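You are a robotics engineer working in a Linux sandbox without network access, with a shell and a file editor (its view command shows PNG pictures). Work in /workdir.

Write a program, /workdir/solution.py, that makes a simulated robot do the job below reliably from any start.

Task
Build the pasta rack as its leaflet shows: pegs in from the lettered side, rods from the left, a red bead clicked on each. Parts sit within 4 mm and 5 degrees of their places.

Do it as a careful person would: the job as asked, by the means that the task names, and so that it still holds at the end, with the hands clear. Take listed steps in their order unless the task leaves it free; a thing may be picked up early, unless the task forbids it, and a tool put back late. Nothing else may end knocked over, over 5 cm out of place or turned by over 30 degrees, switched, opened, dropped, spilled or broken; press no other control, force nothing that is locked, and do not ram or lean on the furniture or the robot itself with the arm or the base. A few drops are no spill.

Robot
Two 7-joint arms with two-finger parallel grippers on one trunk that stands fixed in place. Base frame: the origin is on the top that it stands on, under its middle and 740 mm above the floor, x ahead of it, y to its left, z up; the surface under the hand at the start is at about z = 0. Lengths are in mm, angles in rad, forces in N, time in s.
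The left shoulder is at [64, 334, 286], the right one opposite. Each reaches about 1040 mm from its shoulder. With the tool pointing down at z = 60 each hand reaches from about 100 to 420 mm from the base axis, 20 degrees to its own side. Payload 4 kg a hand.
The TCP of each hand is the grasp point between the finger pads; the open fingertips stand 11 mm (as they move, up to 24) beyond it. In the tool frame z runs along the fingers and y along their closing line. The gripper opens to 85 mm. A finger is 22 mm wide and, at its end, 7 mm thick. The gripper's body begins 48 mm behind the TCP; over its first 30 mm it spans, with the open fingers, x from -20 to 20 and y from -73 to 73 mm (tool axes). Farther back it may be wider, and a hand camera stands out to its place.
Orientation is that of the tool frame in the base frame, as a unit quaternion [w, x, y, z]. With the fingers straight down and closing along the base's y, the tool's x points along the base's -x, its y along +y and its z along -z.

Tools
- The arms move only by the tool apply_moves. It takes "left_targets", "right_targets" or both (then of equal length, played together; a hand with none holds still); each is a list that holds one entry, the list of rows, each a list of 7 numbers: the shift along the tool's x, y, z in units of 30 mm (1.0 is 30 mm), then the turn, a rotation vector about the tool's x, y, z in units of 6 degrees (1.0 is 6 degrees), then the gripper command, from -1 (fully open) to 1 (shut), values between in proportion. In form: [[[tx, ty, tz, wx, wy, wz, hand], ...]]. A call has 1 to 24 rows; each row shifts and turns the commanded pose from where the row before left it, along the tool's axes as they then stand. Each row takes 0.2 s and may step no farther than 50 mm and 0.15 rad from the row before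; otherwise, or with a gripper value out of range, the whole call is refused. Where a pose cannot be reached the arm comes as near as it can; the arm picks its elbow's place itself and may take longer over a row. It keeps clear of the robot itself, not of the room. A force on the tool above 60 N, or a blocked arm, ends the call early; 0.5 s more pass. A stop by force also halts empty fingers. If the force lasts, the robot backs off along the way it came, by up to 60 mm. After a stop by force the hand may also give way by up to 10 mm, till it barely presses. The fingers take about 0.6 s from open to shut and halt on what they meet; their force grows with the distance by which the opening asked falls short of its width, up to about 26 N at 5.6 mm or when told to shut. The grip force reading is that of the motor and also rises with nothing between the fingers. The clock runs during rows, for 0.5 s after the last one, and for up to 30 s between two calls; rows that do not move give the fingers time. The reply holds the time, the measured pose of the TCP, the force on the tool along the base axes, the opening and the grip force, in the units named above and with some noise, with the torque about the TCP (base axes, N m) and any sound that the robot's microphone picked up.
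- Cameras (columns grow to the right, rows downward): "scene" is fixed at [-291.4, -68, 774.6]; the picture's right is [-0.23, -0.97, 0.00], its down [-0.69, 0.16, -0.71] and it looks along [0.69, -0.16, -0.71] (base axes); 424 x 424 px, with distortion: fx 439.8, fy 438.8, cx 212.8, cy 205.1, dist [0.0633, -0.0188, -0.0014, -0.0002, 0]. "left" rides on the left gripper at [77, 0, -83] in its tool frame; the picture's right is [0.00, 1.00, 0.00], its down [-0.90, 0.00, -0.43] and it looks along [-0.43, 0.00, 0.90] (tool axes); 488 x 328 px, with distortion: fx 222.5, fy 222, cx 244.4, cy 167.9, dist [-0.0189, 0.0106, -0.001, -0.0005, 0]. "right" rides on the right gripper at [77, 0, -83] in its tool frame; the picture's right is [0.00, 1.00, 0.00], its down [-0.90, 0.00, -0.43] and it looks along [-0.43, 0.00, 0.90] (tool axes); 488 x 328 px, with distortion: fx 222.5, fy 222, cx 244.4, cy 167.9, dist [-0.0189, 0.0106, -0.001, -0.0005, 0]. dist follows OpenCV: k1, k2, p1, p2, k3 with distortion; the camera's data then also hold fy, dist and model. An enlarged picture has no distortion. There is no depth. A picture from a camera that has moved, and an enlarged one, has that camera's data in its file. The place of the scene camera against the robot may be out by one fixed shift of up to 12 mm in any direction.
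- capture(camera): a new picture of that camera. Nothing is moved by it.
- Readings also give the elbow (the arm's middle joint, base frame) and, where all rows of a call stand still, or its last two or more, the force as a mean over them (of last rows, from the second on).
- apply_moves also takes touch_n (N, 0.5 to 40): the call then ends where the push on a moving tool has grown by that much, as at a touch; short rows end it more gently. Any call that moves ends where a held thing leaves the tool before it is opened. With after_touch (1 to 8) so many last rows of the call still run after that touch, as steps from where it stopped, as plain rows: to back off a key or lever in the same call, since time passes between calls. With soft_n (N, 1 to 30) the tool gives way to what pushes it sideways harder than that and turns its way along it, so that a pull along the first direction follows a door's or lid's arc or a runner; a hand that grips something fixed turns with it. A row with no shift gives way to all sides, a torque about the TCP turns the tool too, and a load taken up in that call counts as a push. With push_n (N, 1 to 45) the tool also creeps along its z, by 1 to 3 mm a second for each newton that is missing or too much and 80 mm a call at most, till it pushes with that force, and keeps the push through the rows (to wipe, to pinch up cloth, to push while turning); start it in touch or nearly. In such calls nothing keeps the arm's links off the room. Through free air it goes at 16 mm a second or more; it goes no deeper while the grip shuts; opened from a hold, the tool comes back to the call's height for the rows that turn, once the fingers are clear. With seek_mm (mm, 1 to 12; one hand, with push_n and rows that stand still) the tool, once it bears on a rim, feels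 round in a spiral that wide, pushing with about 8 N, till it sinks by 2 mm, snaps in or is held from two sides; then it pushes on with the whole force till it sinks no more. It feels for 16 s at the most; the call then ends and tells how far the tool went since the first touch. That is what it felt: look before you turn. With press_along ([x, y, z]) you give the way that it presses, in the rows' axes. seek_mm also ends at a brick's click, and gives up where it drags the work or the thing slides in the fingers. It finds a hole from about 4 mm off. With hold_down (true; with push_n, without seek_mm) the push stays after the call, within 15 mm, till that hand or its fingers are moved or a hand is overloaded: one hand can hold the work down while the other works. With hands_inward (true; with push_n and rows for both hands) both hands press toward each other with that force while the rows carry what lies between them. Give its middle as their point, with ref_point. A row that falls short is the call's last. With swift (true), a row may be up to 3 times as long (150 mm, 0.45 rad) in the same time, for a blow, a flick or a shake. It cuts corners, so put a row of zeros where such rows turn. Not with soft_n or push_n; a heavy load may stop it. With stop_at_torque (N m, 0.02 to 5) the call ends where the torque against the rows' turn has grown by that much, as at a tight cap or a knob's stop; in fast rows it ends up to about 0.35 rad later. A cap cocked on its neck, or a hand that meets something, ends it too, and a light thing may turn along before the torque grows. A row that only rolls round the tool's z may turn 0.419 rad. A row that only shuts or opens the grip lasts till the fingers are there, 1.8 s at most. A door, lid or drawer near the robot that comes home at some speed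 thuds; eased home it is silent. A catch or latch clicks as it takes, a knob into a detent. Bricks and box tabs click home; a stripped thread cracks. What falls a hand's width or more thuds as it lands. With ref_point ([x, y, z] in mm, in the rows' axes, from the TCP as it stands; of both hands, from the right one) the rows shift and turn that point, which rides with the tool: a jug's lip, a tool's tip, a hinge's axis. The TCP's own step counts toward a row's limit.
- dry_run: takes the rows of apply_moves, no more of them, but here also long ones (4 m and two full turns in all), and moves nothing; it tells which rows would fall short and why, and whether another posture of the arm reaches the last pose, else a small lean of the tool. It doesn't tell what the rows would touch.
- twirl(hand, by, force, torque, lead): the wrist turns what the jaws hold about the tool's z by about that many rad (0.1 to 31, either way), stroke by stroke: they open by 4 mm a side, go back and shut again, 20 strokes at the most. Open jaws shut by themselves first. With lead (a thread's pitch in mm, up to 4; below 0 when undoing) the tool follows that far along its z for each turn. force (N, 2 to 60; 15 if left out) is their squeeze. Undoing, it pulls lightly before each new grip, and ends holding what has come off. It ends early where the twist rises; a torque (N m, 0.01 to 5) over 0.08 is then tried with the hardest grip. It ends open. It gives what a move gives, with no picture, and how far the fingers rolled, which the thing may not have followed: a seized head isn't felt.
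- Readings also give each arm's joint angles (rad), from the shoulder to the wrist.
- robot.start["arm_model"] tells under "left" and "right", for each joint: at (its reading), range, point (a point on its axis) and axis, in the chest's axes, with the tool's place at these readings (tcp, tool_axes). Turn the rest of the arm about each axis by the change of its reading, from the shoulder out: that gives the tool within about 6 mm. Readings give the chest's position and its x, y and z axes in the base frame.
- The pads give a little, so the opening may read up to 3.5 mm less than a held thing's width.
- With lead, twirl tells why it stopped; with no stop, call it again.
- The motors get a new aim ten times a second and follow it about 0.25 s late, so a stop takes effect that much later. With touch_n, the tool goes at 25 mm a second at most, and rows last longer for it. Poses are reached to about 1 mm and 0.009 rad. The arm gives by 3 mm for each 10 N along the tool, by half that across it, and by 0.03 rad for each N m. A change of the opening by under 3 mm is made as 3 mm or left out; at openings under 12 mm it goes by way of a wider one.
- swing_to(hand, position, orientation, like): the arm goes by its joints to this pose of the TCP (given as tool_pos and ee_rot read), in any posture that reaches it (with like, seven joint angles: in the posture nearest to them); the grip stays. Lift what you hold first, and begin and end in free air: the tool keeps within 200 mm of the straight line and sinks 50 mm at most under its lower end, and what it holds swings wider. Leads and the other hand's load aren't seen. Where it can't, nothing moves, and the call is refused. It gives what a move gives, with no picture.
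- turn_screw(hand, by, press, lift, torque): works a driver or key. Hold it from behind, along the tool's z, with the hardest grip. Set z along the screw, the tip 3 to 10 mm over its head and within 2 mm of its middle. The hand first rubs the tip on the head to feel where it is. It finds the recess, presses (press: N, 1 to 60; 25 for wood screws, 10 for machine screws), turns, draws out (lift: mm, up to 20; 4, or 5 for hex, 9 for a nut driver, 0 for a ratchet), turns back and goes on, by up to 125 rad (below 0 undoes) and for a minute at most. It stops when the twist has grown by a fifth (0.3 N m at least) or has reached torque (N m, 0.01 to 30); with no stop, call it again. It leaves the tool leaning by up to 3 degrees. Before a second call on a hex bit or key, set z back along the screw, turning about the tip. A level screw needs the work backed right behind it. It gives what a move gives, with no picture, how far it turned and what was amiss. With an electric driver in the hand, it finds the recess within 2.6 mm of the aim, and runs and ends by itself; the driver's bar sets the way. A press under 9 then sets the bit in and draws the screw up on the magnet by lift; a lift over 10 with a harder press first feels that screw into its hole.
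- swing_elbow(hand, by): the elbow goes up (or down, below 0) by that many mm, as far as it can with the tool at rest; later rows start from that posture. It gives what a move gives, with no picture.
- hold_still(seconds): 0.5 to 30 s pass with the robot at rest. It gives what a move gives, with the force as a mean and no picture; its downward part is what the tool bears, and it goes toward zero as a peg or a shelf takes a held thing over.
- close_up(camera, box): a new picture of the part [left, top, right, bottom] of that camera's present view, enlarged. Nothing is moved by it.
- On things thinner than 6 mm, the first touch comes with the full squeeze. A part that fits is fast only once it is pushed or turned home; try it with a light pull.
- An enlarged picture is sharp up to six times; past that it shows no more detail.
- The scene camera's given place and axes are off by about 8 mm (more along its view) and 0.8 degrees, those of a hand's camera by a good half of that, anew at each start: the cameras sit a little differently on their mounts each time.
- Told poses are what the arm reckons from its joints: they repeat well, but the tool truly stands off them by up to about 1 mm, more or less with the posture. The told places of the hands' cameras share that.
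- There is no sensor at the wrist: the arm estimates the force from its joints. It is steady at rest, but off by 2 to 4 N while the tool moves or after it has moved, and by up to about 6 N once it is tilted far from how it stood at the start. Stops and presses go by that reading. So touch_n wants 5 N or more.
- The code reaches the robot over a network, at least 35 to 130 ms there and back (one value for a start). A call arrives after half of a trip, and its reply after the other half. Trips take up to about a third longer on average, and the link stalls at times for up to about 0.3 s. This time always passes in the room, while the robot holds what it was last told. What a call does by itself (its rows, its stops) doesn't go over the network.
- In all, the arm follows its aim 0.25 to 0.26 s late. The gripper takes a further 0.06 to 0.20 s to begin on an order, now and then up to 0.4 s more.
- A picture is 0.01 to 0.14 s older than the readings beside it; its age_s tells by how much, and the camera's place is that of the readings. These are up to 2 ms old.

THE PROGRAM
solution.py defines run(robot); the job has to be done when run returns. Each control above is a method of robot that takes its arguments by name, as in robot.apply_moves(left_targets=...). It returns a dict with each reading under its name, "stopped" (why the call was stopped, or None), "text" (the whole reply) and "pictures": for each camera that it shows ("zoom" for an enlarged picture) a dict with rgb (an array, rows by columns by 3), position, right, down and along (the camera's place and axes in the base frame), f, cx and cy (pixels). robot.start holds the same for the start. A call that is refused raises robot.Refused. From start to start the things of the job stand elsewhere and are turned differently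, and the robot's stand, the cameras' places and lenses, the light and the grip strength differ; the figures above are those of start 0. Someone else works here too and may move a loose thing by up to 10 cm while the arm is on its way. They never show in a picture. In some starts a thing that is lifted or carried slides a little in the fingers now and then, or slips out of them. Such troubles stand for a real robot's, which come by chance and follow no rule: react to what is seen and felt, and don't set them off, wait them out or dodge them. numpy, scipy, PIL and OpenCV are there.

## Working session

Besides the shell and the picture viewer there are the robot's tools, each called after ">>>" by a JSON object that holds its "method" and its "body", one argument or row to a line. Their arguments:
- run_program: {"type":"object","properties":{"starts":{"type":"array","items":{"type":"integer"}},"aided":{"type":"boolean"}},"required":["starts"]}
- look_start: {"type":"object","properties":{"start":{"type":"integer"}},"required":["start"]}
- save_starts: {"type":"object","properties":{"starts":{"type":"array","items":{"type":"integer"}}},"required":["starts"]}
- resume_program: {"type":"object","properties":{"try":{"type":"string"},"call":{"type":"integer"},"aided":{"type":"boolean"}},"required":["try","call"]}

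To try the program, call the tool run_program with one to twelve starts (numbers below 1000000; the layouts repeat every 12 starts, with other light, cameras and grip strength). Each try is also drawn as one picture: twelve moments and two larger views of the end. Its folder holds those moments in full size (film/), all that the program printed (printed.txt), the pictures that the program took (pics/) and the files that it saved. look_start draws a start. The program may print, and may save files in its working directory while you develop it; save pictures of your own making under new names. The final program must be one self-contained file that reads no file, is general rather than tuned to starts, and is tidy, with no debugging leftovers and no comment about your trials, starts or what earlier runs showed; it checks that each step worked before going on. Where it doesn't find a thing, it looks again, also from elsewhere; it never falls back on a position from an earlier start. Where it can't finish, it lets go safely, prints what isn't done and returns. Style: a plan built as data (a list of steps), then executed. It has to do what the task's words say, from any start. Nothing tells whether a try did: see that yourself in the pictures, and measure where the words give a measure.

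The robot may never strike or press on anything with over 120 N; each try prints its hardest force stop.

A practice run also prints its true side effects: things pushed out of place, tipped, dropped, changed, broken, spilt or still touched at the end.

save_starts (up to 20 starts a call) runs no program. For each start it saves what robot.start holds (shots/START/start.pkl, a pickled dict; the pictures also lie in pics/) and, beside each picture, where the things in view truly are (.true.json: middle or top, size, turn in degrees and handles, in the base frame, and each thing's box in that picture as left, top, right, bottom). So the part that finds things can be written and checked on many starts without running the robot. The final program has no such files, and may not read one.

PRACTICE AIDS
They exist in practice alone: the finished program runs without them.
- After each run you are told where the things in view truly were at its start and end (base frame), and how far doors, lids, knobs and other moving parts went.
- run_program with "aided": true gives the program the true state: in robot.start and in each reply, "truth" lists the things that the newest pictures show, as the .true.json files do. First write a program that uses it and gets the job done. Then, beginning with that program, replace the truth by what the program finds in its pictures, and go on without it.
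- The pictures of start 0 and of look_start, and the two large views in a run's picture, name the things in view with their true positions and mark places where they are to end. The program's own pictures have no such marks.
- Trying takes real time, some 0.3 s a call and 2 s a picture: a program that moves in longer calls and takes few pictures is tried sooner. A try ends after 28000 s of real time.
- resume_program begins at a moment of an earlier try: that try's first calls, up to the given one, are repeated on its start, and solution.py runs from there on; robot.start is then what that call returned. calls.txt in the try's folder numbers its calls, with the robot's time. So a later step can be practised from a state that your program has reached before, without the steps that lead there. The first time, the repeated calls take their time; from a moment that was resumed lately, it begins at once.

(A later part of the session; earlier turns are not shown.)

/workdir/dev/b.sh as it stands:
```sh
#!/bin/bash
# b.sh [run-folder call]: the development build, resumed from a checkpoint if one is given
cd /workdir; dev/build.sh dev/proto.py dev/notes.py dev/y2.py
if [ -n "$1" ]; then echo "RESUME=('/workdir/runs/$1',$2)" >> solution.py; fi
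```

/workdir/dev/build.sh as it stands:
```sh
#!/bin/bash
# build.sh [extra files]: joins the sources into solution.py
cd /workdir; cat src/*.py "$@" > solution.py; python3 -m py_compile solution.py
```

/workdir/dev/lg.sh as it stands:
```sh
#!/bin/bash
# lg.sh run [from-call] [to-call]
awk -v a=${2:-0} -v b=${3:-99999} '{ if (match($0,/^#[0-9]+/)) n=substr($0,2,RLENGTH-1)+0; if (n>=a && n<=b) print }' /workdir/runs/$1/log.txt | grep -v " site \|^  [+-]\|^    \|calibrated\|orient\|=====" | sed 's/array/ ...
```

```bash
cd /workdir; cat src/f_plan.py
```

```text
# ------------------------------------------------------------------ the plan

Step = namedtuple("Step", "name kind action seat way depth mates", defaults=(None, None, None, ()))
ROD_FIRST, ROD_LEAD = 122.0, 62.0


def leaflet_steps():
    """The steps in the leaflet's order.

    Each gives a part's seat in the foot's frame, its way in (in its own frame), how far that goes,
    and the parts that it goes onto. A rod is threaded halfway, and fed home with a new grip.
    """
    sides, bars = (("left", -SOCKET_X), ("right", SOCKET_X)), ("left cross bar", "right cross bar")
    bar_z = SOCKET_FLOOR + POST_LENGTH - BAR_SINK
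    rod_z, face = bar_z + BAR_HOLE_Z, SOCKET_X + BAR_SIDE
    steps = [Step(side + " post", "post", "sink", shift(x, 0, SOCKET_FLOOR), -Z, SOCKET_TOP - SOCKET_FLOOR, ("foot",)) for side, x in sides]
    steps += [Step(side + " peg", "peg", "thread", facing((x, -SOCKET_SIDE, PEG_Z), Y, Z), Z, PEG_SHANK, ("foot",)) for side, x in sides]
    steps += [Step(side + " cross bar", "bar", "sink", shift(x, 0, bar_z), -Z, BAR_SINK, (side + " post",)) for side, x in sides]
    for n, y in enumerate(BAR_HOLES, 1):
        home = facing((-face, y, rod_z), X, Z)
        steps += [Step("rod %d" % n, "rod", "thread", home @ shift(z=ROD_FIRST - ROD_SHAFT), Z, ROD_FIRST, bars[:1]),
                  Step("rod %d" % n, "rod", "feed", home, Z, ROD_SHAFT - 2 * SOCKET_X, bars[1:])]
    steps += [Step("bead %d" % n, "bead", "click", facing((ROD_SHAFT - face - BEAD_SINK, y, rod_z), X, Z), -Z, BEAD_SINK, ("rod %d" % n,))
              for n, y in enumerate(BAR_HOLES, 1)]
    return steps


FITTINGS = leaflet_steps()
PLAN = [Step("look at the table", None, "survey"), Step("foot", "foot", "stand"), *FITTINGS, Step("last look", None, "check")]


# ------------------------------------------------------------------ grasps

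Grasp = namedtuple("Grasp", "G width opening tilt cost")
Grip = namedtuple("Grip", "closing width depth points")

GRIPS = {"foot": [Grip(X, 42, 16, [(x, 0, 39) for x in (-SOCKET_X, SOCKET_X)])],
         "post": [Grip(closing, width, 12, [(0, 0, z) for z in (100, 75, 130, 165, 45, 195)]) for closing, width in ((Y, 30), (X, 18))],
         "bar": [Grip(X, 28, 14, [(0, y, 30) for y in (0, -12, 12)]), Grip(Z, 43, 12, [(0, y, 21.5) for y in (-45, 45)])],
         "peg": [Grip(Y, 16, 6, [(0, 0, -14)])],
         "rod": [Grip(Y, 10, 9, [(0, 0, z) for z in (124, 165, 22, 240)])],
         "bead": [Grip(Y, 22, 9, [(0, 0, 12)])]}
SYMMETRY = {"foot": 1, "post": 2, "bar": 2, "peg": 18, "rod": 18, "bead": 18}
RESTING = {"foot": pose(), "post": facing((0, 0, 9), X, Z), "bar": pose(), "bead": pose(),
           "peg": facing((0, 0, 8), X, Z), "rod": facing((0, 0, 10), X, Z)}
TILTS = (0, 15, -15, 27, -27, 38, -38, 47, -47, 55, -55)
BEST_TILT = {"post": 45, "peg": 30, "bar": 15, "rod": 55, "bead": 0}
GAPE, HEAD_ROOM, ROD_DIP = 12.0, 1.5, 1.06
STANDOFF = {"post": 12.0, "peg": 8.0, "bar": 12.0, "rod": 9.0, "bead": 30.0}
LANDMARKS = {"post": [(0, 0, -30)], "bar": [(0, -105, BAR_HEIGHT), (0, 105, BAR_HEIGHT)], "bead": [(0, 0, -28)],
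             "peg": [(0, 0, PEG_SHANK + 8), (0, 0, PEG_SHANK - 10)], "rod": [(0, -20, ROD_SHAFT + 8), (0, 0, ROD_SHAFT), (0, 20, ROD_SHAFT + 8)]}


def alike(kind, T):
    """The poses in which a part is just as it is in T."""
    return [T @ turn(Z, 360 * k / SYMMETRY[kind]) for k in range(SYMMETRY[kind])]


def can_roll(kind, T):
    return SYMMETRY[kind] > 2 and abs(T[2, 2]) < 0.5


def squared(kind, T):
    """T, or for a round part that lies on its side the like pose whose x points up."""
    return facing(T[:3, 3], T[:3, 2], Z) if can_roll(kind, T) else T


def leaning(point, down, toward, tilt, camera, depth, width):
    """The tool's pose with its fingers leaning from down to toward and pinching the point.

    Their lowest corner lies depth beyond the point; camera tells on which side that is.
    """
    sine, cosine, sign = np.sin(np.radians(abs(tilt))), np.cos(np.radians(tilt)), np.sign(tilt) or 1
    z, x = cosine * down + sign * sine * toward, cosine * toward - sign * sine * down
    behind = depth * sine / cosine
    ahead = min(depth * cosine / max(sine, 1e-6), 22 / cosine - behind)
    corner = np.array(point, float) + depth * down - sign * (ahead - behind) / 2 * toward
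    return facing(corner + sign * 11 * x - tip_reach(width) * z, z, camera * x)


def grasps(kind, T, roll=0):
    """The ways to take a part that rests at T, with the tool's pose in the part's squared frame, rolled about its z."""
    T, middle, found = squared(kind, T), Thing(kind, pose()).middle, []
    up = np.round(T[2, :3])
    for closing, width, depth, points in GRIPS[kind]:
        if closing @ up != 0:
            continue
        balls, boxes = hand_balls(width + GAPE), placed_boxes(SHAPES[kind], pose())
        lowest = 2 + (width / 2 + GAPE / 2 + 5) * np.sin(np.radians(abs(roll)))
        for point, tilt, camera in itertools.product(points, TILTS, (1, -1)):
            G = leaning(point, -up, np.cross(up, closing), tilt, camera, min(depth, carry(T, point)[2] - lowest), width)
            if point[2] < 0:
                G = moved(G, -max(carry(G, balls[:, :3])[balls[:, 3] < 4, 2].max() + 3.8 + HEAD_ROOM, 0) * Z)
            if min(box_gaps(box, carry(G, balls[:, :3]), balls[:, 3]).min() for box in boxes) > 1:
                cost = np.linalg.norm((point - middle) * (1 - up ** 2)) / 100 + abs(roll) / 8
                found.append(Grasp(turn(Z, roll) @ G, width, width + GAPE, abs(tilt), cost))
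    return found


def shy(kind, T, grasp):
    """A grasp that needs less room beside the part: it opens less, and takes a flat-sided part by its upper half."""
    rise = 0 if SHAPES[kind].rounds else 7
    return grasp._replace(G=moved(grasp.G, rise * np.round(T[2, :3])), opening=grasp.width + GAPE * 2 / 3, cost=grasp.cost + 1.5)


def tippings(kind, T):
    """Grasps that lean so that a part can be set down a quarter turn on, each with a pose in which it then rests."""
    up, (middle, half), found = np.round(squared(kind, T)[2, :3]), SHAPES[kind].boxes[0], []
    for (closing, width, depth, _), side, camera in itertools.product(GRIPS[kind], (1, -1), (1, -1)):
        if closing @ up == 0:
            down = side * np.cross(up, closing)
            z, rest = unit(down - up), inv(facing((0, 0, 0), -down, closing))
            beyond = min(depth, (half[closing == 0].min() - 1.5) * np.sqrt(2) - 11)
            G = facing(middle + (beyond - tip_reach(width)) * z, z, camera * np.cross(closing, z))
            found += [(Grasp(G, width, width + GAPE, 45, 0), rest)] * np.allclose(rest, squared(kind, rest))
    return found


def tool_path(step, seat, G):
    """The tool's poses from before the entry to the seat, and back off the seated part."""
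    before = seat @ pose(-step.way * (step.depth + STANDOFF[step.kind] + 20))
    return [before @ G, seat @ G, seat @ G @ shift(z=-45)]


class Planner:
    """Chooses hands, grasps and places for the rig."""

    def __init__(self, rig):
        self.rig = rig

    def in_sight(self, hand, kind, grasp):
        """Whether the hand's camera sees what it must while it fits a part held like that."""
        load = (Thing(kind, pose()), inv(grasp.G)) if kind == "post" else None
        shows = self.rig.would_see(hand, carry(inv(grasp.G), LANDMARKS[kind]), grasp.width, load)
        return shows.any() if kind == "bar" else shows.all()

    def fittings(self, step, target, rest, things):
        """Likely ways to fit a part that rests like that: (cost, hand, grasp, seat), best first."""
        found, seats = [], alike(step.kind, target)
        for hand in HANDS:
            if step.kind == "bead" and not self.pressing(other(hand), target @ shift(z=BEAD_SINK - ROD_SHAFT - ROD_HEAD), things):
                continue
            spaces = {}
            for grasp in grasps(step.kind, rest):
                if not self.in_sight(hand, step.kind, grasp):
                    continue
                paths = np.array([tool_path(step, seat, grasp.G) for seat in seats])
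                stretch = self.rig.arms[hand].stretch(paths).max(1)
                good = np.nonzero((stretch < 1) & (paths[:, 0, 2, 2] < 0.3))[0]
                if len(good):
                    if grasp.width not in spaces:
                        spaces[grasp.width] = self.rig.space(hand, grasp.width + GAPE / 2, things=things)
                    room = spaces[grasp.width].tool_clearance(paths[good].reshape(-1, 4, 4)).reshape(-1, 3).min(1)
                    cost = stretch[good] + np.maximum(8 - room, 0) / 8 + abs(grasp.tilt - BEST_TILT[step.kind]) / 25
                    cost += grasp.cost / 2 + (1 + paths[good, 0, 2, 2]) / 2
                    found += [(c, hand, grasp, seats[k]) for c, k, r in zip(cost, good, room) if r > 0.5]
        return sorted(found, key=lambda entry: entry[0])

    def fit_way(self, step, hand, grasp, seat, things, rack, partner=NO_BALLS):
        load = (Thing(step.kind, seat), inv(grasp.G))
        path = tool_path(step, seat, grasp.G)
        way = self.rig.way(hand, path[:2], self.rig.space(hand, grasp.width, load, things, rack, partner))
        bare = self.rig.space(hand, grasp.width + GAPE / 2, things=things, partner=partner)
        return way and self.rig.way(hand, path[1:], bare, way.trail[-1:]) and way

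    def pick_way(self, hand, thing, T, grasp, things):
        """The way down to a thing that lies at T and up again with it."""
        at = T @ grasp.G
        space = self.rig.space(hand, grasp.opening, things=[t for t in things if t is not thing], partner=self.rig.fixed(hand))
        if self.rig.arms[hand].stretch(at) < 1 and space.tool_clearance([at])[0] > 0:
            for back in (-at[:3, 2] * 55 + 25 * Z, 70 * Z):
                way = self.rig.way(hand, [moved(at, back), at, moved(at, 70 * Z)], space)
                if way:
                    return way
        return None

    def lies(self, thing):
        square = squared(thing.kind, thing.T)
        return [T for T in alike(thing.kind, square) if T[2, :3] @ square[2, :3] > 0.999]

    def direct(self, step, target, thing, things, rack, tries=4):
        """The best way to take the thing from where it lies straight to its seat: (cost, pick, its pose, grasp), or None."""
        things, found, picks = [t for t in things if t is not thing], [], {}
        options = [(cost + self.rig.arms[hand].stretch(T @ grasp.G), hand, grasp, seat, k, T)
                   for cost, hand, grasp, seat in self.fittings(step, target, thing.T, things)
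                   for k, T in enumerate(self.lies(thing))]
        failed = set()
        for cost, hand, grasp, seat, k, T in sorted(options, key=lambda option: option[0]):
            if (hand, id(grasp), id(seat)) in failed:
                continue
            if (hand, id(grasp), k) not in picks:
                picks[hand, id(grasp), k] = self.pick_way(hand, thing, T, grasp, things)
            pick = picks[hand, id(grasp), k]
            way = pick and self.fit_way(step, hand, grasp, seat, things, rack, self.rig.fixed(hand))
            if way:
                spun = inv(target) @ seat
                found.append((cost + (pick.cost + way.cost) / 2, pick, T @ inv(spun), grasp._replace(G=spun @ grasp.G)))
            elif pick:
                failed.add((hand, id(grasp), id(seat)))
            if len(found) == tries:
                break
        return min(found, key=lambda entry: entry[0], default=None)

    def feeding(self, rod, target, things):
        """The way to grip a half threaded rod near its tip and feed it home, with the grasp; or None."""
        rig, ways = self.rig, []
        things = [t for t in things if t is not rod]
        for hand, tilt, roll in itertools.product(HANDS, (42, 35, 27), (0, 12, -12)):
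            grasp = Grasp(turn(Z, roll) @ leaning((0, 0, ROD_SHAFT - ROD_LEAD), -X, Z, tilt, 1, 9, 10), 10, 10 + GAPE, tilt, 0)
            at, home = rod.T @ grasp.G, target @ grasp.G
            space = rig.space(hand, grasp.opening, things=things, partner=rig.fixed(hand))
            way = rig.way(hand, [moved(at, 55 * Z), at, home, moved(home, 55 * Z)], space)
            ways += [(way.cost + abs(roll) / 12 + (42 - tilt) / 15, way, grasp)] if way else []
        return min(ways, key=lambda entry: entry[0])[1:] if ways else None

    def pressing(self, hand, end, things, avoid=NO_BALLS):
        """The way for shut fingertips to press on a round end, along the z of its pose; or None."""
        rig = self.rig
        things = [t for t in things if t.kind != "rod" or np.linalg.norm(carry(t.T, -ROD_HEAD * Z) - end[:3, 3]) > 20]
        space = rig.space(hand, 0, things=things, partner=np.vstack([rig.fixed(hand), avoid]))
        leans = [(lean, roll) for lean in (0, 25, -25, 40, -40, 55, -55) for roll in range(0, 360, 20)]
        poses = np.array([end @ turn(Z, roll) @ shift(z=-3.8) @ turn(Y, lean) @ shift(7.5 * np.sign(lean), 0, 3.5 - tip_reach(0))
                          for lean, roll in leans])
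        stretch = np.maximum(*(rig.arms[hand].stretch(pose(-way * end[:3, 2]) @ poses) for way in (0, 40)))
        costs, ways = stretch + np.abs(leans)[:, 0] / 80 + (1 + poses[:, 2, 2]) / 2, []
        for k in np.argsort(costs):
            back = moved(poses[k], -35 * end[:3, 2])
            if stretch[k] < 1 and rig.would_see(hand, carry(inv(back) @ end, [(0, 0, 0), (0, 0, 15)]), 0).all():
                way = rig.way(hand, [back, moved(poses[k], -3 * end[:3, 2])], space)
                ways += [way._replace(poses=[back, poses[k]], cost=way.cost + 2 * costs[k])] if way else []
            if len(ways) == 4:
                break
        return min(ways, key=lambda way: way.cost, default=None)

    def picks(self, thing, things, count=6, choices=None):
        """For each hand, some of the plainest ways to pick a thing up: (cost, way, pose, grasp)."""
        found, rolls = [], (0, 12, -12) if can_roll(thing.kind, thing.T) else (0,)
        if not choices:
            choices = [grasp for roll in rolls for grasp in grasps(thing.kind, thing.T, roll)]
            choices += [shy(thing.kind, thing.T, grasp) for grasp in choices if grasp.tilt < 30 and thing.kind != "foot"]
        for hand in HANDS:
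            options = [(self.rig.arms[hand].stretch(T @ grasp.G) + grasp.tilt / 40 + grasp.cost, T, grasp)
                       for grasp in choices for T in self.lies(thing)[::3]]
            ways = ((cost, self.pick_way(hand, thing, T, grasp, things), T, grasp)
                    for cost, T, grasp in sorted(options, key=lambda option: option[0]))
            found += itertools.islice(((cost + way.cost / 2, way, T, grasp) for cost, way, T, grasp in ways if way), count)
        return sorted(found, key=lambda entry: entry[0])

    def gaps(self, thing, poses, things):
        """How far the thing, at each pose, would be from the things, the robot's stands and the table's edges."""
        balls = filling_balls((thing, pose()))
        centres, radii = balls[:, :3] @ poses[:, :3, :3].transpose(0, 2, 1) + poses[:, None, :3, 3], balls[:, 3]
        gaps = [box_gaps(box, centres, radii) for box in boxes_of(t for t in things if t is not thing)]
        gaps += [np.linalg.norm(centres[..., :2] - ball[:2], axis=-1) - ball[3] - radii - 15
                 for ball in (*TRUNK[:6], *(arm.column[0] for arm in self.rig.arms.values()))]
        gaps += [offset - centres @ normal - radii - 25 for normal, offset in self.rig.walls + self.rig.edges]
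        return np.min(gaps, axis=0).min(1)

    def put_way(self, hand, thing, T, grasp, things):
        at, others = T @ grasp.G, [t for t in things if t is not thing]
        partner = self.rig.fixed(hand)
        way = self.rig.way(hand, [moved(at, 70 * Z), at], self.rig.space(hand, grasp.opening, things=others, partner=partner))
        laden = self.rig.space(hand, grasp.width, (thing, inv(grasp.G)), others, partner=partner)
        return way if way and laden.clearance(way.trail[:1])[0] > 0 else None

    def spots(self, thing, T, keep_clear):
        """Free places on the table for a thing that rests as it does at T, and a cost for each."""
        if thing.kind == "rod":
            T = turn(unit(np.cross(Z, T[:3, 2])), ROD_DIP + np.degrees(np.arcsin(T[2, 2]))) @ T
        rest = moved(T, -np.r_[Thing(thing.kind, T).middle[:2], Thing(thing.kind, T).bottom])
        poses = np.array([on_table(x, y, yaw) @ rest for x in range(60, 760, 45) for y in range(-720, 721, 45)
                          for yaw in range(0, 360, 30)])
        gaps = self.gaps(thing, poses, self.rig.things + keep_clear)
        return poses[gaps > 25], np.maximum(70 - gaps[gaps > 25], 0) / 45

    def detour(self, thing, keep_clear, finals=None, suits=lambda T: True, picks=None, rest=None):
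        """A way to set the thing down where it suits: (pick, its pose, grasp, new pose), or None.

        finals lists the (hand, grasp) by which it should be easy to take from there; rest tells how it is to lie, if not as now.
        """
        options = []
        for cost, pick, T, grasp in picks or self.picks(thing, self.rig.things):
            poses, costs = self.spots(thing, T if rest is None else rest, keep_clear)
            stretch = self.rig.arms[pick.hand].stretch(poses @ grasp.G)
            onward = np.min([self.rig.arms[hand].stretch(poses @ final.G) for hand, final in finals], 0) if finals else 0 * stretch
            costs = cost + costs + 2 * stretch + 2 * onward + np.linalg.norm(poses[:, :3, 3] - T[:3, 3], axis=1) / 500
            costs += 0.3 * (1 - (poses[:, :3, :3] * T[:3, :3]).sum((1, 2)) / 3) + self.rig.random.random(len(poses)) * 0.3
            good = np.nonzero((stretch < 1) & (onward < 1))[0]
            options += [(costs[k], pick, T, grasp, poses[k]) for k in good[np.argsort(costs[good])[:25]]]
        for cost, pick, T, grasp, spot in sorted(options, key=lambda option: option[0])[:80]:
            if self.put_way(pick.hand, thing, spot, grasp, self.rig.things) and suits(spot):
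                return pick, T, grasp, spot
        return None

    def staging(self, step, target, thing, things, rack, keep_clear, picks=None, rest=None):
        """A detour after which the thing can go straight to its seat, among the things that will be there then."""
        others = [t for t in things if t is not thing]
        fittings = self.fittings(step, target, thing.T if rest is None else rest, others)
        finals = list({id(grasp): (hand, grasp) for _, hand, grasp, _ in fittings}.values())
        return finals and self.detour(thing, keep_clear, finals, lambda T: self.direct(step, target, Thing(thing.kind, T), others, rack, 1),
                                      picks, rest)


# ------------------------------------------------------------------ choosing where to build

def site(foot, margin=0):
    """The room on the table that the foot and the work on its pegs need."""
    shape = Shape().bulk((0, 0, 30), (300 + 2 * margin, 130 + 2 * margin, 60))
    for x in (-SOCKET_X, SOCKET_X):
        shape.bulk((x, -95, 30), (50 + 2 * margin, 70 + 2 * margin, 60))
    return Thing("site", foot, shape)


def rack_before(step, foot):
    """The rack as it should stand on a foot at that pose when a step begins."""
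    earlier = itertools.takewhile(lambda s: s is not step, FITTINGS)
    return {"foot": Thing("foot", foot), **{s.name: Thing(s.kind, foot @ s.seat) for s in earlier}}


class Rehearsal:
    """Plays the job through in thought, to find a place for the foot at which all steps can be done."""

    def __init__(self, planner, foot):
        self.planner, self.rig, self.foot = planner, planner.rig, foot
        self.fixed = [thing for thing in self.rig.things if thing.kind in ("leaflet", "rest")]
        self.parts = [thing for thing in self.rig.things if thing is not foot and thing not in self.fixed]

    def stage(self, step, T, parts):
        """The things on the table and the rack's parts when a step begins, with those of the loose parts that are still left."""
        rack = rack_before(step, T)
        later = {s.kind for s in FITTINGS if s.name not in rack}
        return self.fixed + list(rack.values()) + [part for part in parts if part.kind in later], list(rack.values())

    def uncovered(self, T):
        return [part for part in self.parts if overlap(part, site(T)) < -10]

    def feasible(self, step, T):
        """Whether the step can be done at all with the foot at T."""
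        target, (things, rack) = T @ step.seat, self.stage(step, T, [])
        if step.action == "feed":
            return bool(self.planner.feeding(rack[-1], target, things))
        return any(self.planner.fit_way(step, hand, grasp, seat, things, rack)
                   for _, hand, grasp, seat in self.planner.fittings(step, target, RESTING[step.kind], things)[:60])

    def effort(self, T):
        """A cost for doing the job with the foot at T, which counts the parts that must be moved or regripped."""
        total, spare = 0, self.uncovered(T)
        for kind in STANDOFF:
            steps = [step for step in FITTINGS if step.kind == kind and step.action != "feed"]
            for step, part in itertools.zip_longest(steps, [part for part in spare if part.kind == kind]):
                found = part and self.planner.direct(step, T @ step.seat, part, *self.stage(step, T, spare), 1)
                total += min(found[0], 7) if found else 10
        return total

    def ways_to_move(self, T, picks):
        things, rack = self.stage(FITTINGS[0], T, self.uncovered(T))
        return [(cost + put.cost / 2, pick, lie, grasp) for cost, pick, lie, grasp in picks
                for put in [self.planner.put_way(pick.hand, rack[0], T, grasp, things)] if put]

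    def clearing(self, T):
        """The next part that is in the way of a rack at T, or would be shut in by it, with a detour for it; or None."""
        spare = self.uncovered(T)
        for part in self.parts:
            step = [step for step in FITTINGS if step.kind == part.kind and step.action != "feed"][-1]
            things, rack = self.stage(step, T, spare)
            looming = self.fixed + rack + [Thing(t.kind, moved(t.T, 25 * Z)) for t in rack if t.kind == "bar"]
            if part not in spare or not self.planner.picks(part, looming, 1):
                detour = self.planner.staging(step, T @ step.seat, part, things, rack, [site(T, 50)]) or self.planner.detour(part, [site(T, 80)])
                if detour:
                    return part, detour
        return None

    def places(self):
        """Free places for the foot, first those across the robot's front that cover few parts and turn their left to the rods."""
        poses = np.array([on_table(x, y, yaw) for x in range(180, 520, 30) for y in range(-330, 331, 30) for yaw in range(0, 360, 10)
                          if abs(np.cos(np.radians(yaw))) < 0.8])
        stays = self.fixed + [part for part in self.parts if part.kind == "rod"]
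        poses = poses[self.planner.gaps(site(pose()), poses, stays) > 20]
        rods = np.mean([part.middle for part in self.parts if part.kind == "rod"], 0)
        costs = 6 * poses[:, 0, 0] ** 2 + ((poses[:, :2, 3] - (340, 0)) ** 2 / (120 ** 2, 220 ** 2)).sum(1)
        costs += np.linalg.norm(poses[:, :3, 3] - 300 * poses[:, :3, 0] - rods, axis=1) / 300
        for part in self.parts:
            points = (np.linalg.inv(poses)[:, None] @ np.insert(carry(part.T, corners(part.shape)), 3, 1, 1)[..., None])[..., :2, 0]
            costs += 0.5 * ((points.min(1) < (160, 75)) & (points.max(1) > (-160, -110))).all(1)
        while np.isfinite(costs.min()):
            T = poses[costs.argmin()]
            costs[costs.argmin()] = np.inf
            costs += 1.5 * np.exp(-((poses[:, :2, 3] - T[:2, 3]) ** 2).sum(1) / 50 ** 2 - ((poses[:, :2, 0] - T[:2, 0]) ** 2).sum(1) / 0.25 ** 2)
            yield T

    def best_place(self):
        """Where the foot should stand; the steps must stay feasible if it creeps a little from there."""
        picks, found, hardest = self.planner.picks(self.foot, self.fixed, 12), [], list(FITTINGS[::-1])
        for count, T in enumerate(itertools.chain([self.foot.T], itertools.islice(self.places(), 400))):
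            if len(found) >= 5 or found and count > 80:
                break
            if count and not self.ways_to_move(T, picks):
                continue
            for creep in ((0, 0, 0), (8, 8, 1.5), (-8, -8, -1.5)):
                failed = next((k for k, step in enumerate(hardest) if not self.feasible(step, T @ on_table(*creep))), None)
                if failed is not None:
                    hardest.insert(0, hardest.pop(failed))
                    break
            if failed is None or any(creep):
                found.append((self.effort(T) + (T[1, 3] / 130) ** 2 + 6 * (count > 0) + 20 * (failed is not None), T))
            note("site", (count, untwist(T)[[0, 1, 5]].round(), hardest[0].name if failed is not None else "", creep, found[-1][0] if found and found[-1][1] is T else None, len(self.parts) - len(self.uncovered(T))))
        return min(found, key=lambda entry: entry[0])[1] if found else None
```

```bash
cd /workdir; dev/b.sh 039_start42 899; tail -3 solution.py; cat dev/proto.py dev/y2.py; ls runs/039_start42/ck | tr '\n' ' '; W=170 dev/lg.sh 039_start42 860 905
```

```text
        log(traceback.format_exc()); print(traceback.format_exc()[-900:])
    print('t=%.0f calls %d cpu %.0f'%(b.rig.reading['clock'],robot.n,time.process_time()))
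RESUME=('/workdir/runs/039_start42',899)

import pickle,time
np.set_printoptions(precision=2, suppress=True, linewidth=170)
def lying(kind,x,y,yaw):
    # truth convention: z axis of the part lies along (sin yaw, -cos yaw)
    d=np.array([np.sin(np.radians(yaw)),-np.cos(np.radians(yaw)),0])
    mid,z={'post':(115,9),'peg':((PEG_SHANK-PEG_HEAD)/2,8),'rod':((ROD_SHAFT-ROD_HEAD)/2,18.5)}[kind]
    return Thing(kind,facing(np.array([x,y,z])-d*mid,d,Z))
def start10(rig):
    t=[Thing('foot',on_table(283.5,57.5,-93.8)),lying('post',521,-237,92+90*0),lying('post',460,-289,92),Thing('bar',on_table(393,-183,2)),Thing('bar',on_table(334,-255,-6)),
       lying('peg',249,-380,85),lying('peg',324,-465,108)]+[lying('rod',x,392.4,0) for x in (257,303,349,395,441)]+[Thing('bead',on_table(x,y,0)) for x,y in [(257,-128),(88,-181),(146,-208),(142,-350),(133,-302)]]
    for p in t[1:3]:
        m=p.middle; p.T=moved(turn(Z,-90)@moved(p.T,-m),m)
    t.append(Thing('leaflet',on_table(615,80,0),Shape().bulk((0,0,133),(200,470,266))))
    t.append(Thing('rest',on_table(349,401,0),Shape().bulk((0,80,7),(220,14,14)).bulk((0,-80,7),(220,14,14)).bulk((0,0,4),(20,160,8))))
    rig.things=t; rig.walls=[(X,740),(-Y,720)]; rig.edges=[(-X,55),(Y,750)]
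    rig.mounts['left'].pivot=twist(np.array([1.64,0.88,15.63,0.17,-0.35,-0.16]))
    rig.mounts['right'].pivot=twist(np.array([3.98,-0.74,-2.97,-0.36,0.15,-0.23]))
    return t
def watch(rig,hand,target,along,dist,downs=None):
    ways=[]
    sp=rig.space(hand,load=rig.load[hand],partner=rig.body(other(hand)))
    for d in downs or [X,-X,Y,-Y]:
        if np.linalg.norm(np.cross(unit(d),unit(along)))<.3: continue
        w=rig.way(hand,[rig.viewpoint(hand,np.array(target,float),along,dist,np.array(d,float))],sp)
        if w: ways.append(w)
    if not ways: print('no view',target,along); return False
    rig.travel(min(ways,key=lambda w:w.cost)); rig.call('hold_still',seconds=.5); return True
def vdump(v):
    d=dict(v.__dict__); d['mount']=v.mount.T; d.pop('slack'); d['blurred']={}; return d

def packed(r):
    r=dict(r)
    if r.get('pictures'): r['pictures']={k:dict(p,rgb=cv2.imencode('.png',np.asarray(p['rgb']),[cv2.IMWRITE_PNG_COMPRESSION,1])[1].tobytes()) for k,p in r['pictures'].items()}
    return r
def unpacked(r):
    if isinstance(r,dict) and r.get('pictures'): r['pictures']={k:dict(p,rgb=cv2.imdecode(np.frombuffer(p['rgb'],np.uint8),1)) for k,p in r['pictures'].items()}
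    return r
class Counted:
    def __init__(s,robot,n=0):
        s.r=robot; s.n=n; s.start=robot.start; s.Refused=robot.Refused; s.f=None
        if False: s.f=open('tape.pkl','wb'); pickle.dump(packed(robot.start),s.f)
    def __getattr__(s,name):
        f=getattr(s.r,name)
        def g(**k):
            try: r=f(**k); s.n+=1
            except s.Refused as e:
                if s.f: pickle.dump((name,k,str(e)),s.f); s.f.flush()
                raise
            if s.f: pickle.dump((name,k,packed(r)),s.f); s.f.flush()
            return r
        return g
class Tape:
    offline=True
    class Refused(Exception): pass
    def __init__(s,run):
        import glob
        s.f=open(glob.glob('/workdir/runs/%s*/tape.pkl'%run)[0],'rb'); s.start=unpacked(pickle.load(s.f))
    def __getattr__(s,name):
        def g(**k):
            n,kk,r=pickle.load(s.f); assert n==name,(n,name)
            if isinstance(r,str): raise s.Refused(r)
            return unpacked(r)
        return g
def say(rig,tag,hand):
    r=rig.reading
    txt=[l for l in r['text'].splitlines() if not l.startswith(('left_','right_','chest','clock','stopped')) and 'joints allow' not in l]
    print('#%d %s t=%.1f pos'%(rig.robot.n,tag,r['clock']),rig.tool(hand)[:3,3],'F',rig.force(hand),'M',r[hand+'_moment'],'open',rig.opening(hand),r[hand+'_grasp_force'],'|',r['stopped'],'|',txt)
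def save(rig,tag,**more):
    st=dict(start=rig.robot.start,things=[(t.kind,t.T) for t in rig.things],aim=rig.aim,asked=rig.asked,
            load={h:l and (rig.things.index(l[0]),l[1]) for h,l in rig.load.items()},n=rig.robot.n,more=more,reading={k:v for k,v in rig.reading.items() if k!='pictures'})
    pickle.dump(st,open('ck_%s.pkl'%tag,'wb')); print('CHECKPOINT',tag,rig.robot.n)
def begin(robot,ck=None):
    robot=Counted(robot)
    if ck:
        st=pickle.load(open(ck,'rb')); robot.start=st['start']; robot.n=st['n']
    rig=Rig(robot); t=start10(rig)
    if ck:
        for a,(k,T) in zip(t,st['things']): a.T=T
        rig.aim,rig.asked,rig.reading=st['aim'],st['asked'],st['reading']
        rig.load={h:l and (t[l[0]],l[1]) for h,l in st['load'].items()}
    return rig,t
def draw(sights,sc=2,gamma=1):
    v=sights[0].view
    im=cv2.resize((255*(v.rgb/255.)**gamma).astype(np.uint8),None,fx=sc,fy=sc,interpolation=cv2.INTER_CUBIC)
    for s in sights:
        p,_,_=s.outline()
        for u in v.pixels(carry(s.place(),p)): cv2.circle(im,tuple(int(a) for a in ((u+.5)*sc-.5)*16),16,(0,255,0),-1,cv2.LINE_AA,4)
    return im

def overlay(rig,sights,tag): cv2.imwrite('ov_%03d_%s.png'%(rig.robot.n,tag),draw(sights)[...,::-1])



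RESUME=None
def checkpoint(b):
    rig=b.rig; th=rig.things
    st=dict(things=[(t.kind,t.T) for t in th],rack={n:th.index(t) for n,t in b.rack.items() if t in th},done=[[i for i,s in enumerate(PLAN) if s is p][0] for p in b.done],
        place=b.place,walls=rig.walls,edges=rig.edges,mounts={h:(m.d,m.doubt) for h,m in rig.mounts.items()},aim=rig.aim,bias=rig.bias,asked=rig.asked,
        reading={k:v for k,v in rig.reading.items() if k!='pictures'},n=rig.robot.n,random=rig.random)
    if not os.path.exists('ck'): os.mkdir('ck')
    pickle.dump(st,open('ck/%04d.pkl'%rig.robot.n,'wb'))
def restore(robot,d,n):
    st=pickle.load(open('%s/ck/%04d.pkl'%(d,n),'rb')); robot.start=pickle.load(open(d+'/start.pkl','rb')); robot.n=st['n']
    b=Builder(robot); rig=b.rig
    rig.things=[Thing(k,T) for k,T in st['things']]; b.rack.update({n:rig.things[i] for n,i in st['rack'].items()}); b.done=[PLAN[i] for i in st['done']]
    b.place=st['place']
    for k in 'walls edges aim bias asked reading random'.split(): setattr(rig,k,st[k])
    for h,(m,doubt) in st['mounts'].items(): rig.mounts[h].d[:]=m; rig.mounts[h].doubt[:]=doubt
    return b
import os,traceback
_note=note
def note(tag,*a):
    if tag.startswith('STEP') and BUILDER[0]:
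        checkpoint(BUILDER[0]); log('======== cpu %.0f'%time.process_time())
    _note(tag,*a)
BUILDER=[None]
def run(robot):
    robot=Counted(robot); LOG[0]=open('log.txt','w')
    b=restore(robot,*RESUME) if RESUME else Builder(robot)
    pickle.dump(robot.start,open('start.pkl','wb'))
    RIG[0]=b.rig; BUILDER[0]=b
    try:
        b.build(); b.finish()
    except Exception:
        log(traceback.format_exc()); print(traceback.format_exc()[-900:])
    print('t=%.0f calls %d cpu %.0f'%(b.rig.reading['clock'],robot.n,time.process_time()))
0000.pkl 0102.pkl 0166.pkl 0214.pkl 0243.pkl 0284.pkl 0339.pkl 0404.pkl 0430.pkl 0467.pkl 0493.pkl 0527.pkl 0552.pkl 0587.pkl 0610.pkl 0645.pkl 0668.pkl 0705.pkl 0740.pkl 0794.pkl 0899.pkl 0929.pkl 0958.pkl 0987.pkl 1016.pkl 1045.pkl #860 press -5.7 t=1233.6 pos [ 295.7 -151.3 271.5] F [-0.5 -2.3 2.4] open 20.8 26.5 
#860 other t=1233.6 pos [290. 165.2 274.8] F [-0.2 -2.2 -0.9] open 0.0 21.7 
#861 press -7.2 t=1234.5 pos [ 296.4 -149.8 272.1] F [-0.5 -4.5 2.3] open 20.8 27.3 
#861 other t=1234.5 pos [290. 165.4 274.8] F [ 0. -1.7 -0.7] open 0.0 22.4 
#862 press -9.2 t=1235.5 pos [ 296.3 -147.8 272.4] F [-0.9 -6.6 3.1] open 20.8 26.9 
#862 other t=1235.5 pos [290. 165.2 274.9] F [ 0. -2. -0.7] open 0.0 22.1 
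#863 eased -7.9 t=1236.6 pos [ 296.9 -149.1 272.5] F [-0.9 -3.5 2.5] open 20.8 26.3 
#865 measure bar sup 0.99 0.97 n 107 [-2.15 -0.55 -0. -0.12 -0.09 -1.02] 
#865 held bead sup 0.86 0.85 n 18 [-0.68 0.04 -0.34 0. 0.01 -0. ] 
#870 set 21.9 of 18.7 t=1243.3 pos [ 289.7 -175.1 267.6] F [-0.2 -1.8 3.5] open 20.8 27.4 | TOUCH4 | []
#871 TROUBLE bead 1 does not click home
#875 ground (0, '')
#877 put t=1255.2 pos [ 425.4 -308.8 28.9] F [-0.1 0.9 0.4] open 20.8 26.0 
#880 measure bead sup 0.65 0.55 n 77 [ 6.87 5.79 -0. 0. 0. -0. ] 
#881 measure foot sup 0.86 0.74 n 196 [-0.77 -2.18 -0. 0. 0. 0. ] 
#886 measure rod sup 0.94 0.78 n 152 [-23.66 0.85 -5.37 -0.01 0.03 0. ] WIDE
#886 seated rod 5 (True, ([-23.66, 0.85, -5.37, -0.01, 0.03, 0. ]), ([-23.62, 1.5 , -6.31, 0.07, -0.03, 0. ]))
#887 measure rod sup 0.77 0.65 n 121 [-2.39 0.36 -0.57 -0.15 0.12 0.01] WIDE
#887 seated rod 4 (True, ([-2.39, 0.36, -0.57, -0.15, 0.12, 0.01]), ([-2.38, 0.99, -0.77, -0.07, 0.09, 0.01]))
#890 measure rod sup 0.92 0.81 n 169 [ 9.11 -4.09 -6.7 -0.02 -0.03 -0. ] WIDE
#890 seated rod 3 (True, ([ 9.11, -4.09, -6.7 , -0.02, -0.03, -0. ]), ([ 9.09, -3.46, -6.18, 0.07, -0.03, -0. ]))
#891 measure rod sup 1.00 1.00 n 155 [-2.6 1.23 -7.05 -0.06 -0.04 -0. ] WIDE
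#891 seated rod 2 (True, ([-2.6 , 1.23, -7.05, -0.06, -0.04, -0. ]), ([-2.65, 1.86, -5.8 , 0.02, -0.01, -0. ]))
#894 measure rod sup 0.96 0.88 n 159 [ 3.37 -2.1 -0.3 -0.5 -0.71 -0.17] WIDE
#894 seated rod 1 (True, ([ 3.37, -2.1 , -0.3 , -0.5 , -0.71, -0.17]), ([ 3.3 , -1.49, 1.67, -0.42, -0.65, -0.17]))
#898 measure peg sup 0.98 0.84 n 36 [ 0.17 -3.2 0.33 -0.18 -0.08 -0. ] WIDE
#898 seated right peg (True, ([ 0.17, -3.2 , 0.33, -0.18, -0.08, -0. ]), ([ 0.17, -3.2 , 0.33, -0.18, -0.08, -0. ]))
#899 measure peg sup 0.97 0.94 n 73 [-0.2 -1.76 -1.35 -0.64 -0.07 -0. ] 
#899 seated left peg (True, ([-0.2 , -1.76, -1.35, -0.64, -0.07, -0. ]), ([-0.2 , -1.76, -1.35, -0.64, -0.07, -0. ]))
#899 STEP bead 1 click 1279.9
#899 fetch bead 1 ('right', 15, ([ 1., -4., 29.]), ([ 427., -309., 10.]))
#904 measure bead sup 0.63 0.54 n 76 [ 0.99 2.38 -0. 0. 0. 0. ] 
#905 ground (0, '')
```

>>> {"method": "resume_program", "body": {
  "try": "039_start42",
  "call": 899
}}

```text
start 42: the program ran to its end; ended at 5406 s after 1912 calls; force stops 2, the hardest at 87 N; side effects: pr bead0 on the floor; picture: runs/040_start42/film.png
truly, at the start (base frame, mm): rack foot middle [206.0, 55.0, 27.0], turned 108.0 degrees; rack post middle [492.0, -290.0, 9.0], turned 91.0 degrees; cross bar middle [583.0, -330.0, 22.0], turned 164.0 degrees; locking peg middle [359.0, -301.0, 8.0], turned -77.0 degrees; rack post middle [445.0, -300.0, 9.0], turned 90.0 degrees; cross bar middle [375.0, -143.0, 22.0], turned -12.0 degrees; locking peg middle [366.0, -399.0, 8.0], turned -113.0 degrees; drying rod middle [152.0, 410.0, 19.0], turned 5.0 degrees; drying rod middle [197.0, 414.0, 19.0], turned 5.0 degrees; drying rod middle [243.0, 418.0, 19.0], turned 5.0 degrees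; drying rod middle [289.0, 422.0, 19.0], turned 5.0 degrees; drying rod middle [335.0, 426.0, 19.0], turned 5.0 degrees; end bead middle [255.0, -172.0, 11.0], turned -137.0 degrees; end bead middle [187.0, -147.0, 11.0], turned -73.0 degrees; end bead middle [124.0, -201.0, 11.0], turned 60.0 degrees; end bead middle [228.0, -318.0, 11.0], turned -8.0 degrees
truly, at the end (base frame, mm): rack foot middle [448.0, -179.0, 27.0], turned 84.0 degrees; rack post middle [436.0, -294.0, 135.0], turned -96.0 degrees; cross bar middle [344.0, -266.0, 27.0], turned -172.0 degrees; locking peg middle [531.0, -72.0, 21.0], turned -90.0 degrees; rack post middle [460.0, -65.0, 135.0], turned -96.0 degrees; cross bar middle [464.0, -541.0, 14.0], turned -71.0 degrees; locking peg middle [598.0, -407.0, 8.0], turned 110.0 degrees; drying rod middle [169.0, 128.0, 8.0], turned -153.0 degrees; drying rod middle [316.0, -347.0, 8.0], turned 49.0 degrees; drying rod middle [278.0, 152.0, 8.0], turned 178.0 degrees; drying rod middle [281.0, -370.0, 8.0], turned 16.0 degrees; drying rod middle [466.0, -335.0, 28.0], turned 98.0 degrees; end bead middle [160.0, -125.0, 11.0], turned -56.0 degrees; end bead middle [124.0, -201.0, 11.0], turned 60.0 degrees; end bead middle [158.0, -358.0, 11.0], turned -10.0 degrees; end bead middle [197.0, -450.0, 11.0], turned -180.0 degrees
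bead 1: the bead is not where it was
bead 1: not in its seat: rod 5, rod 4, rod 3, rod 1, right peg
right peg: not in its seat: rod 2, right cross bar, left cross bar
right peg: something unknown lies in the hand's way
right peg: something unknown lies in the hand's way
right peg: the left arm was stopped on its way: stopped (left hand): the force on the tool passed its limit at 87 N (the readings are from after the stop); the commanded pose is now the measured one
right peg: no peg is to be found
right peg: not in its seat: left peg
left peg: the peg is not where it was
left peg: something unknown lies in the hand's way
left peg: the peg is not where it was
left peg: no peg is to be found
left peg: the peg is not where it was
left peg: the fingers did not get hold of the peg
left peg: something unknown lies in the hand's way
left peg: something unknown lies in the hand's way
Not done: left peg, right peg, left cross bar, right cross bar, rod 1, rod 2, rod 3, rod 4, rod 5, bead 1, bead 2, bead 3, bead 4, bead 5, last look
t=5406 calls 2805 cpu 1801
```

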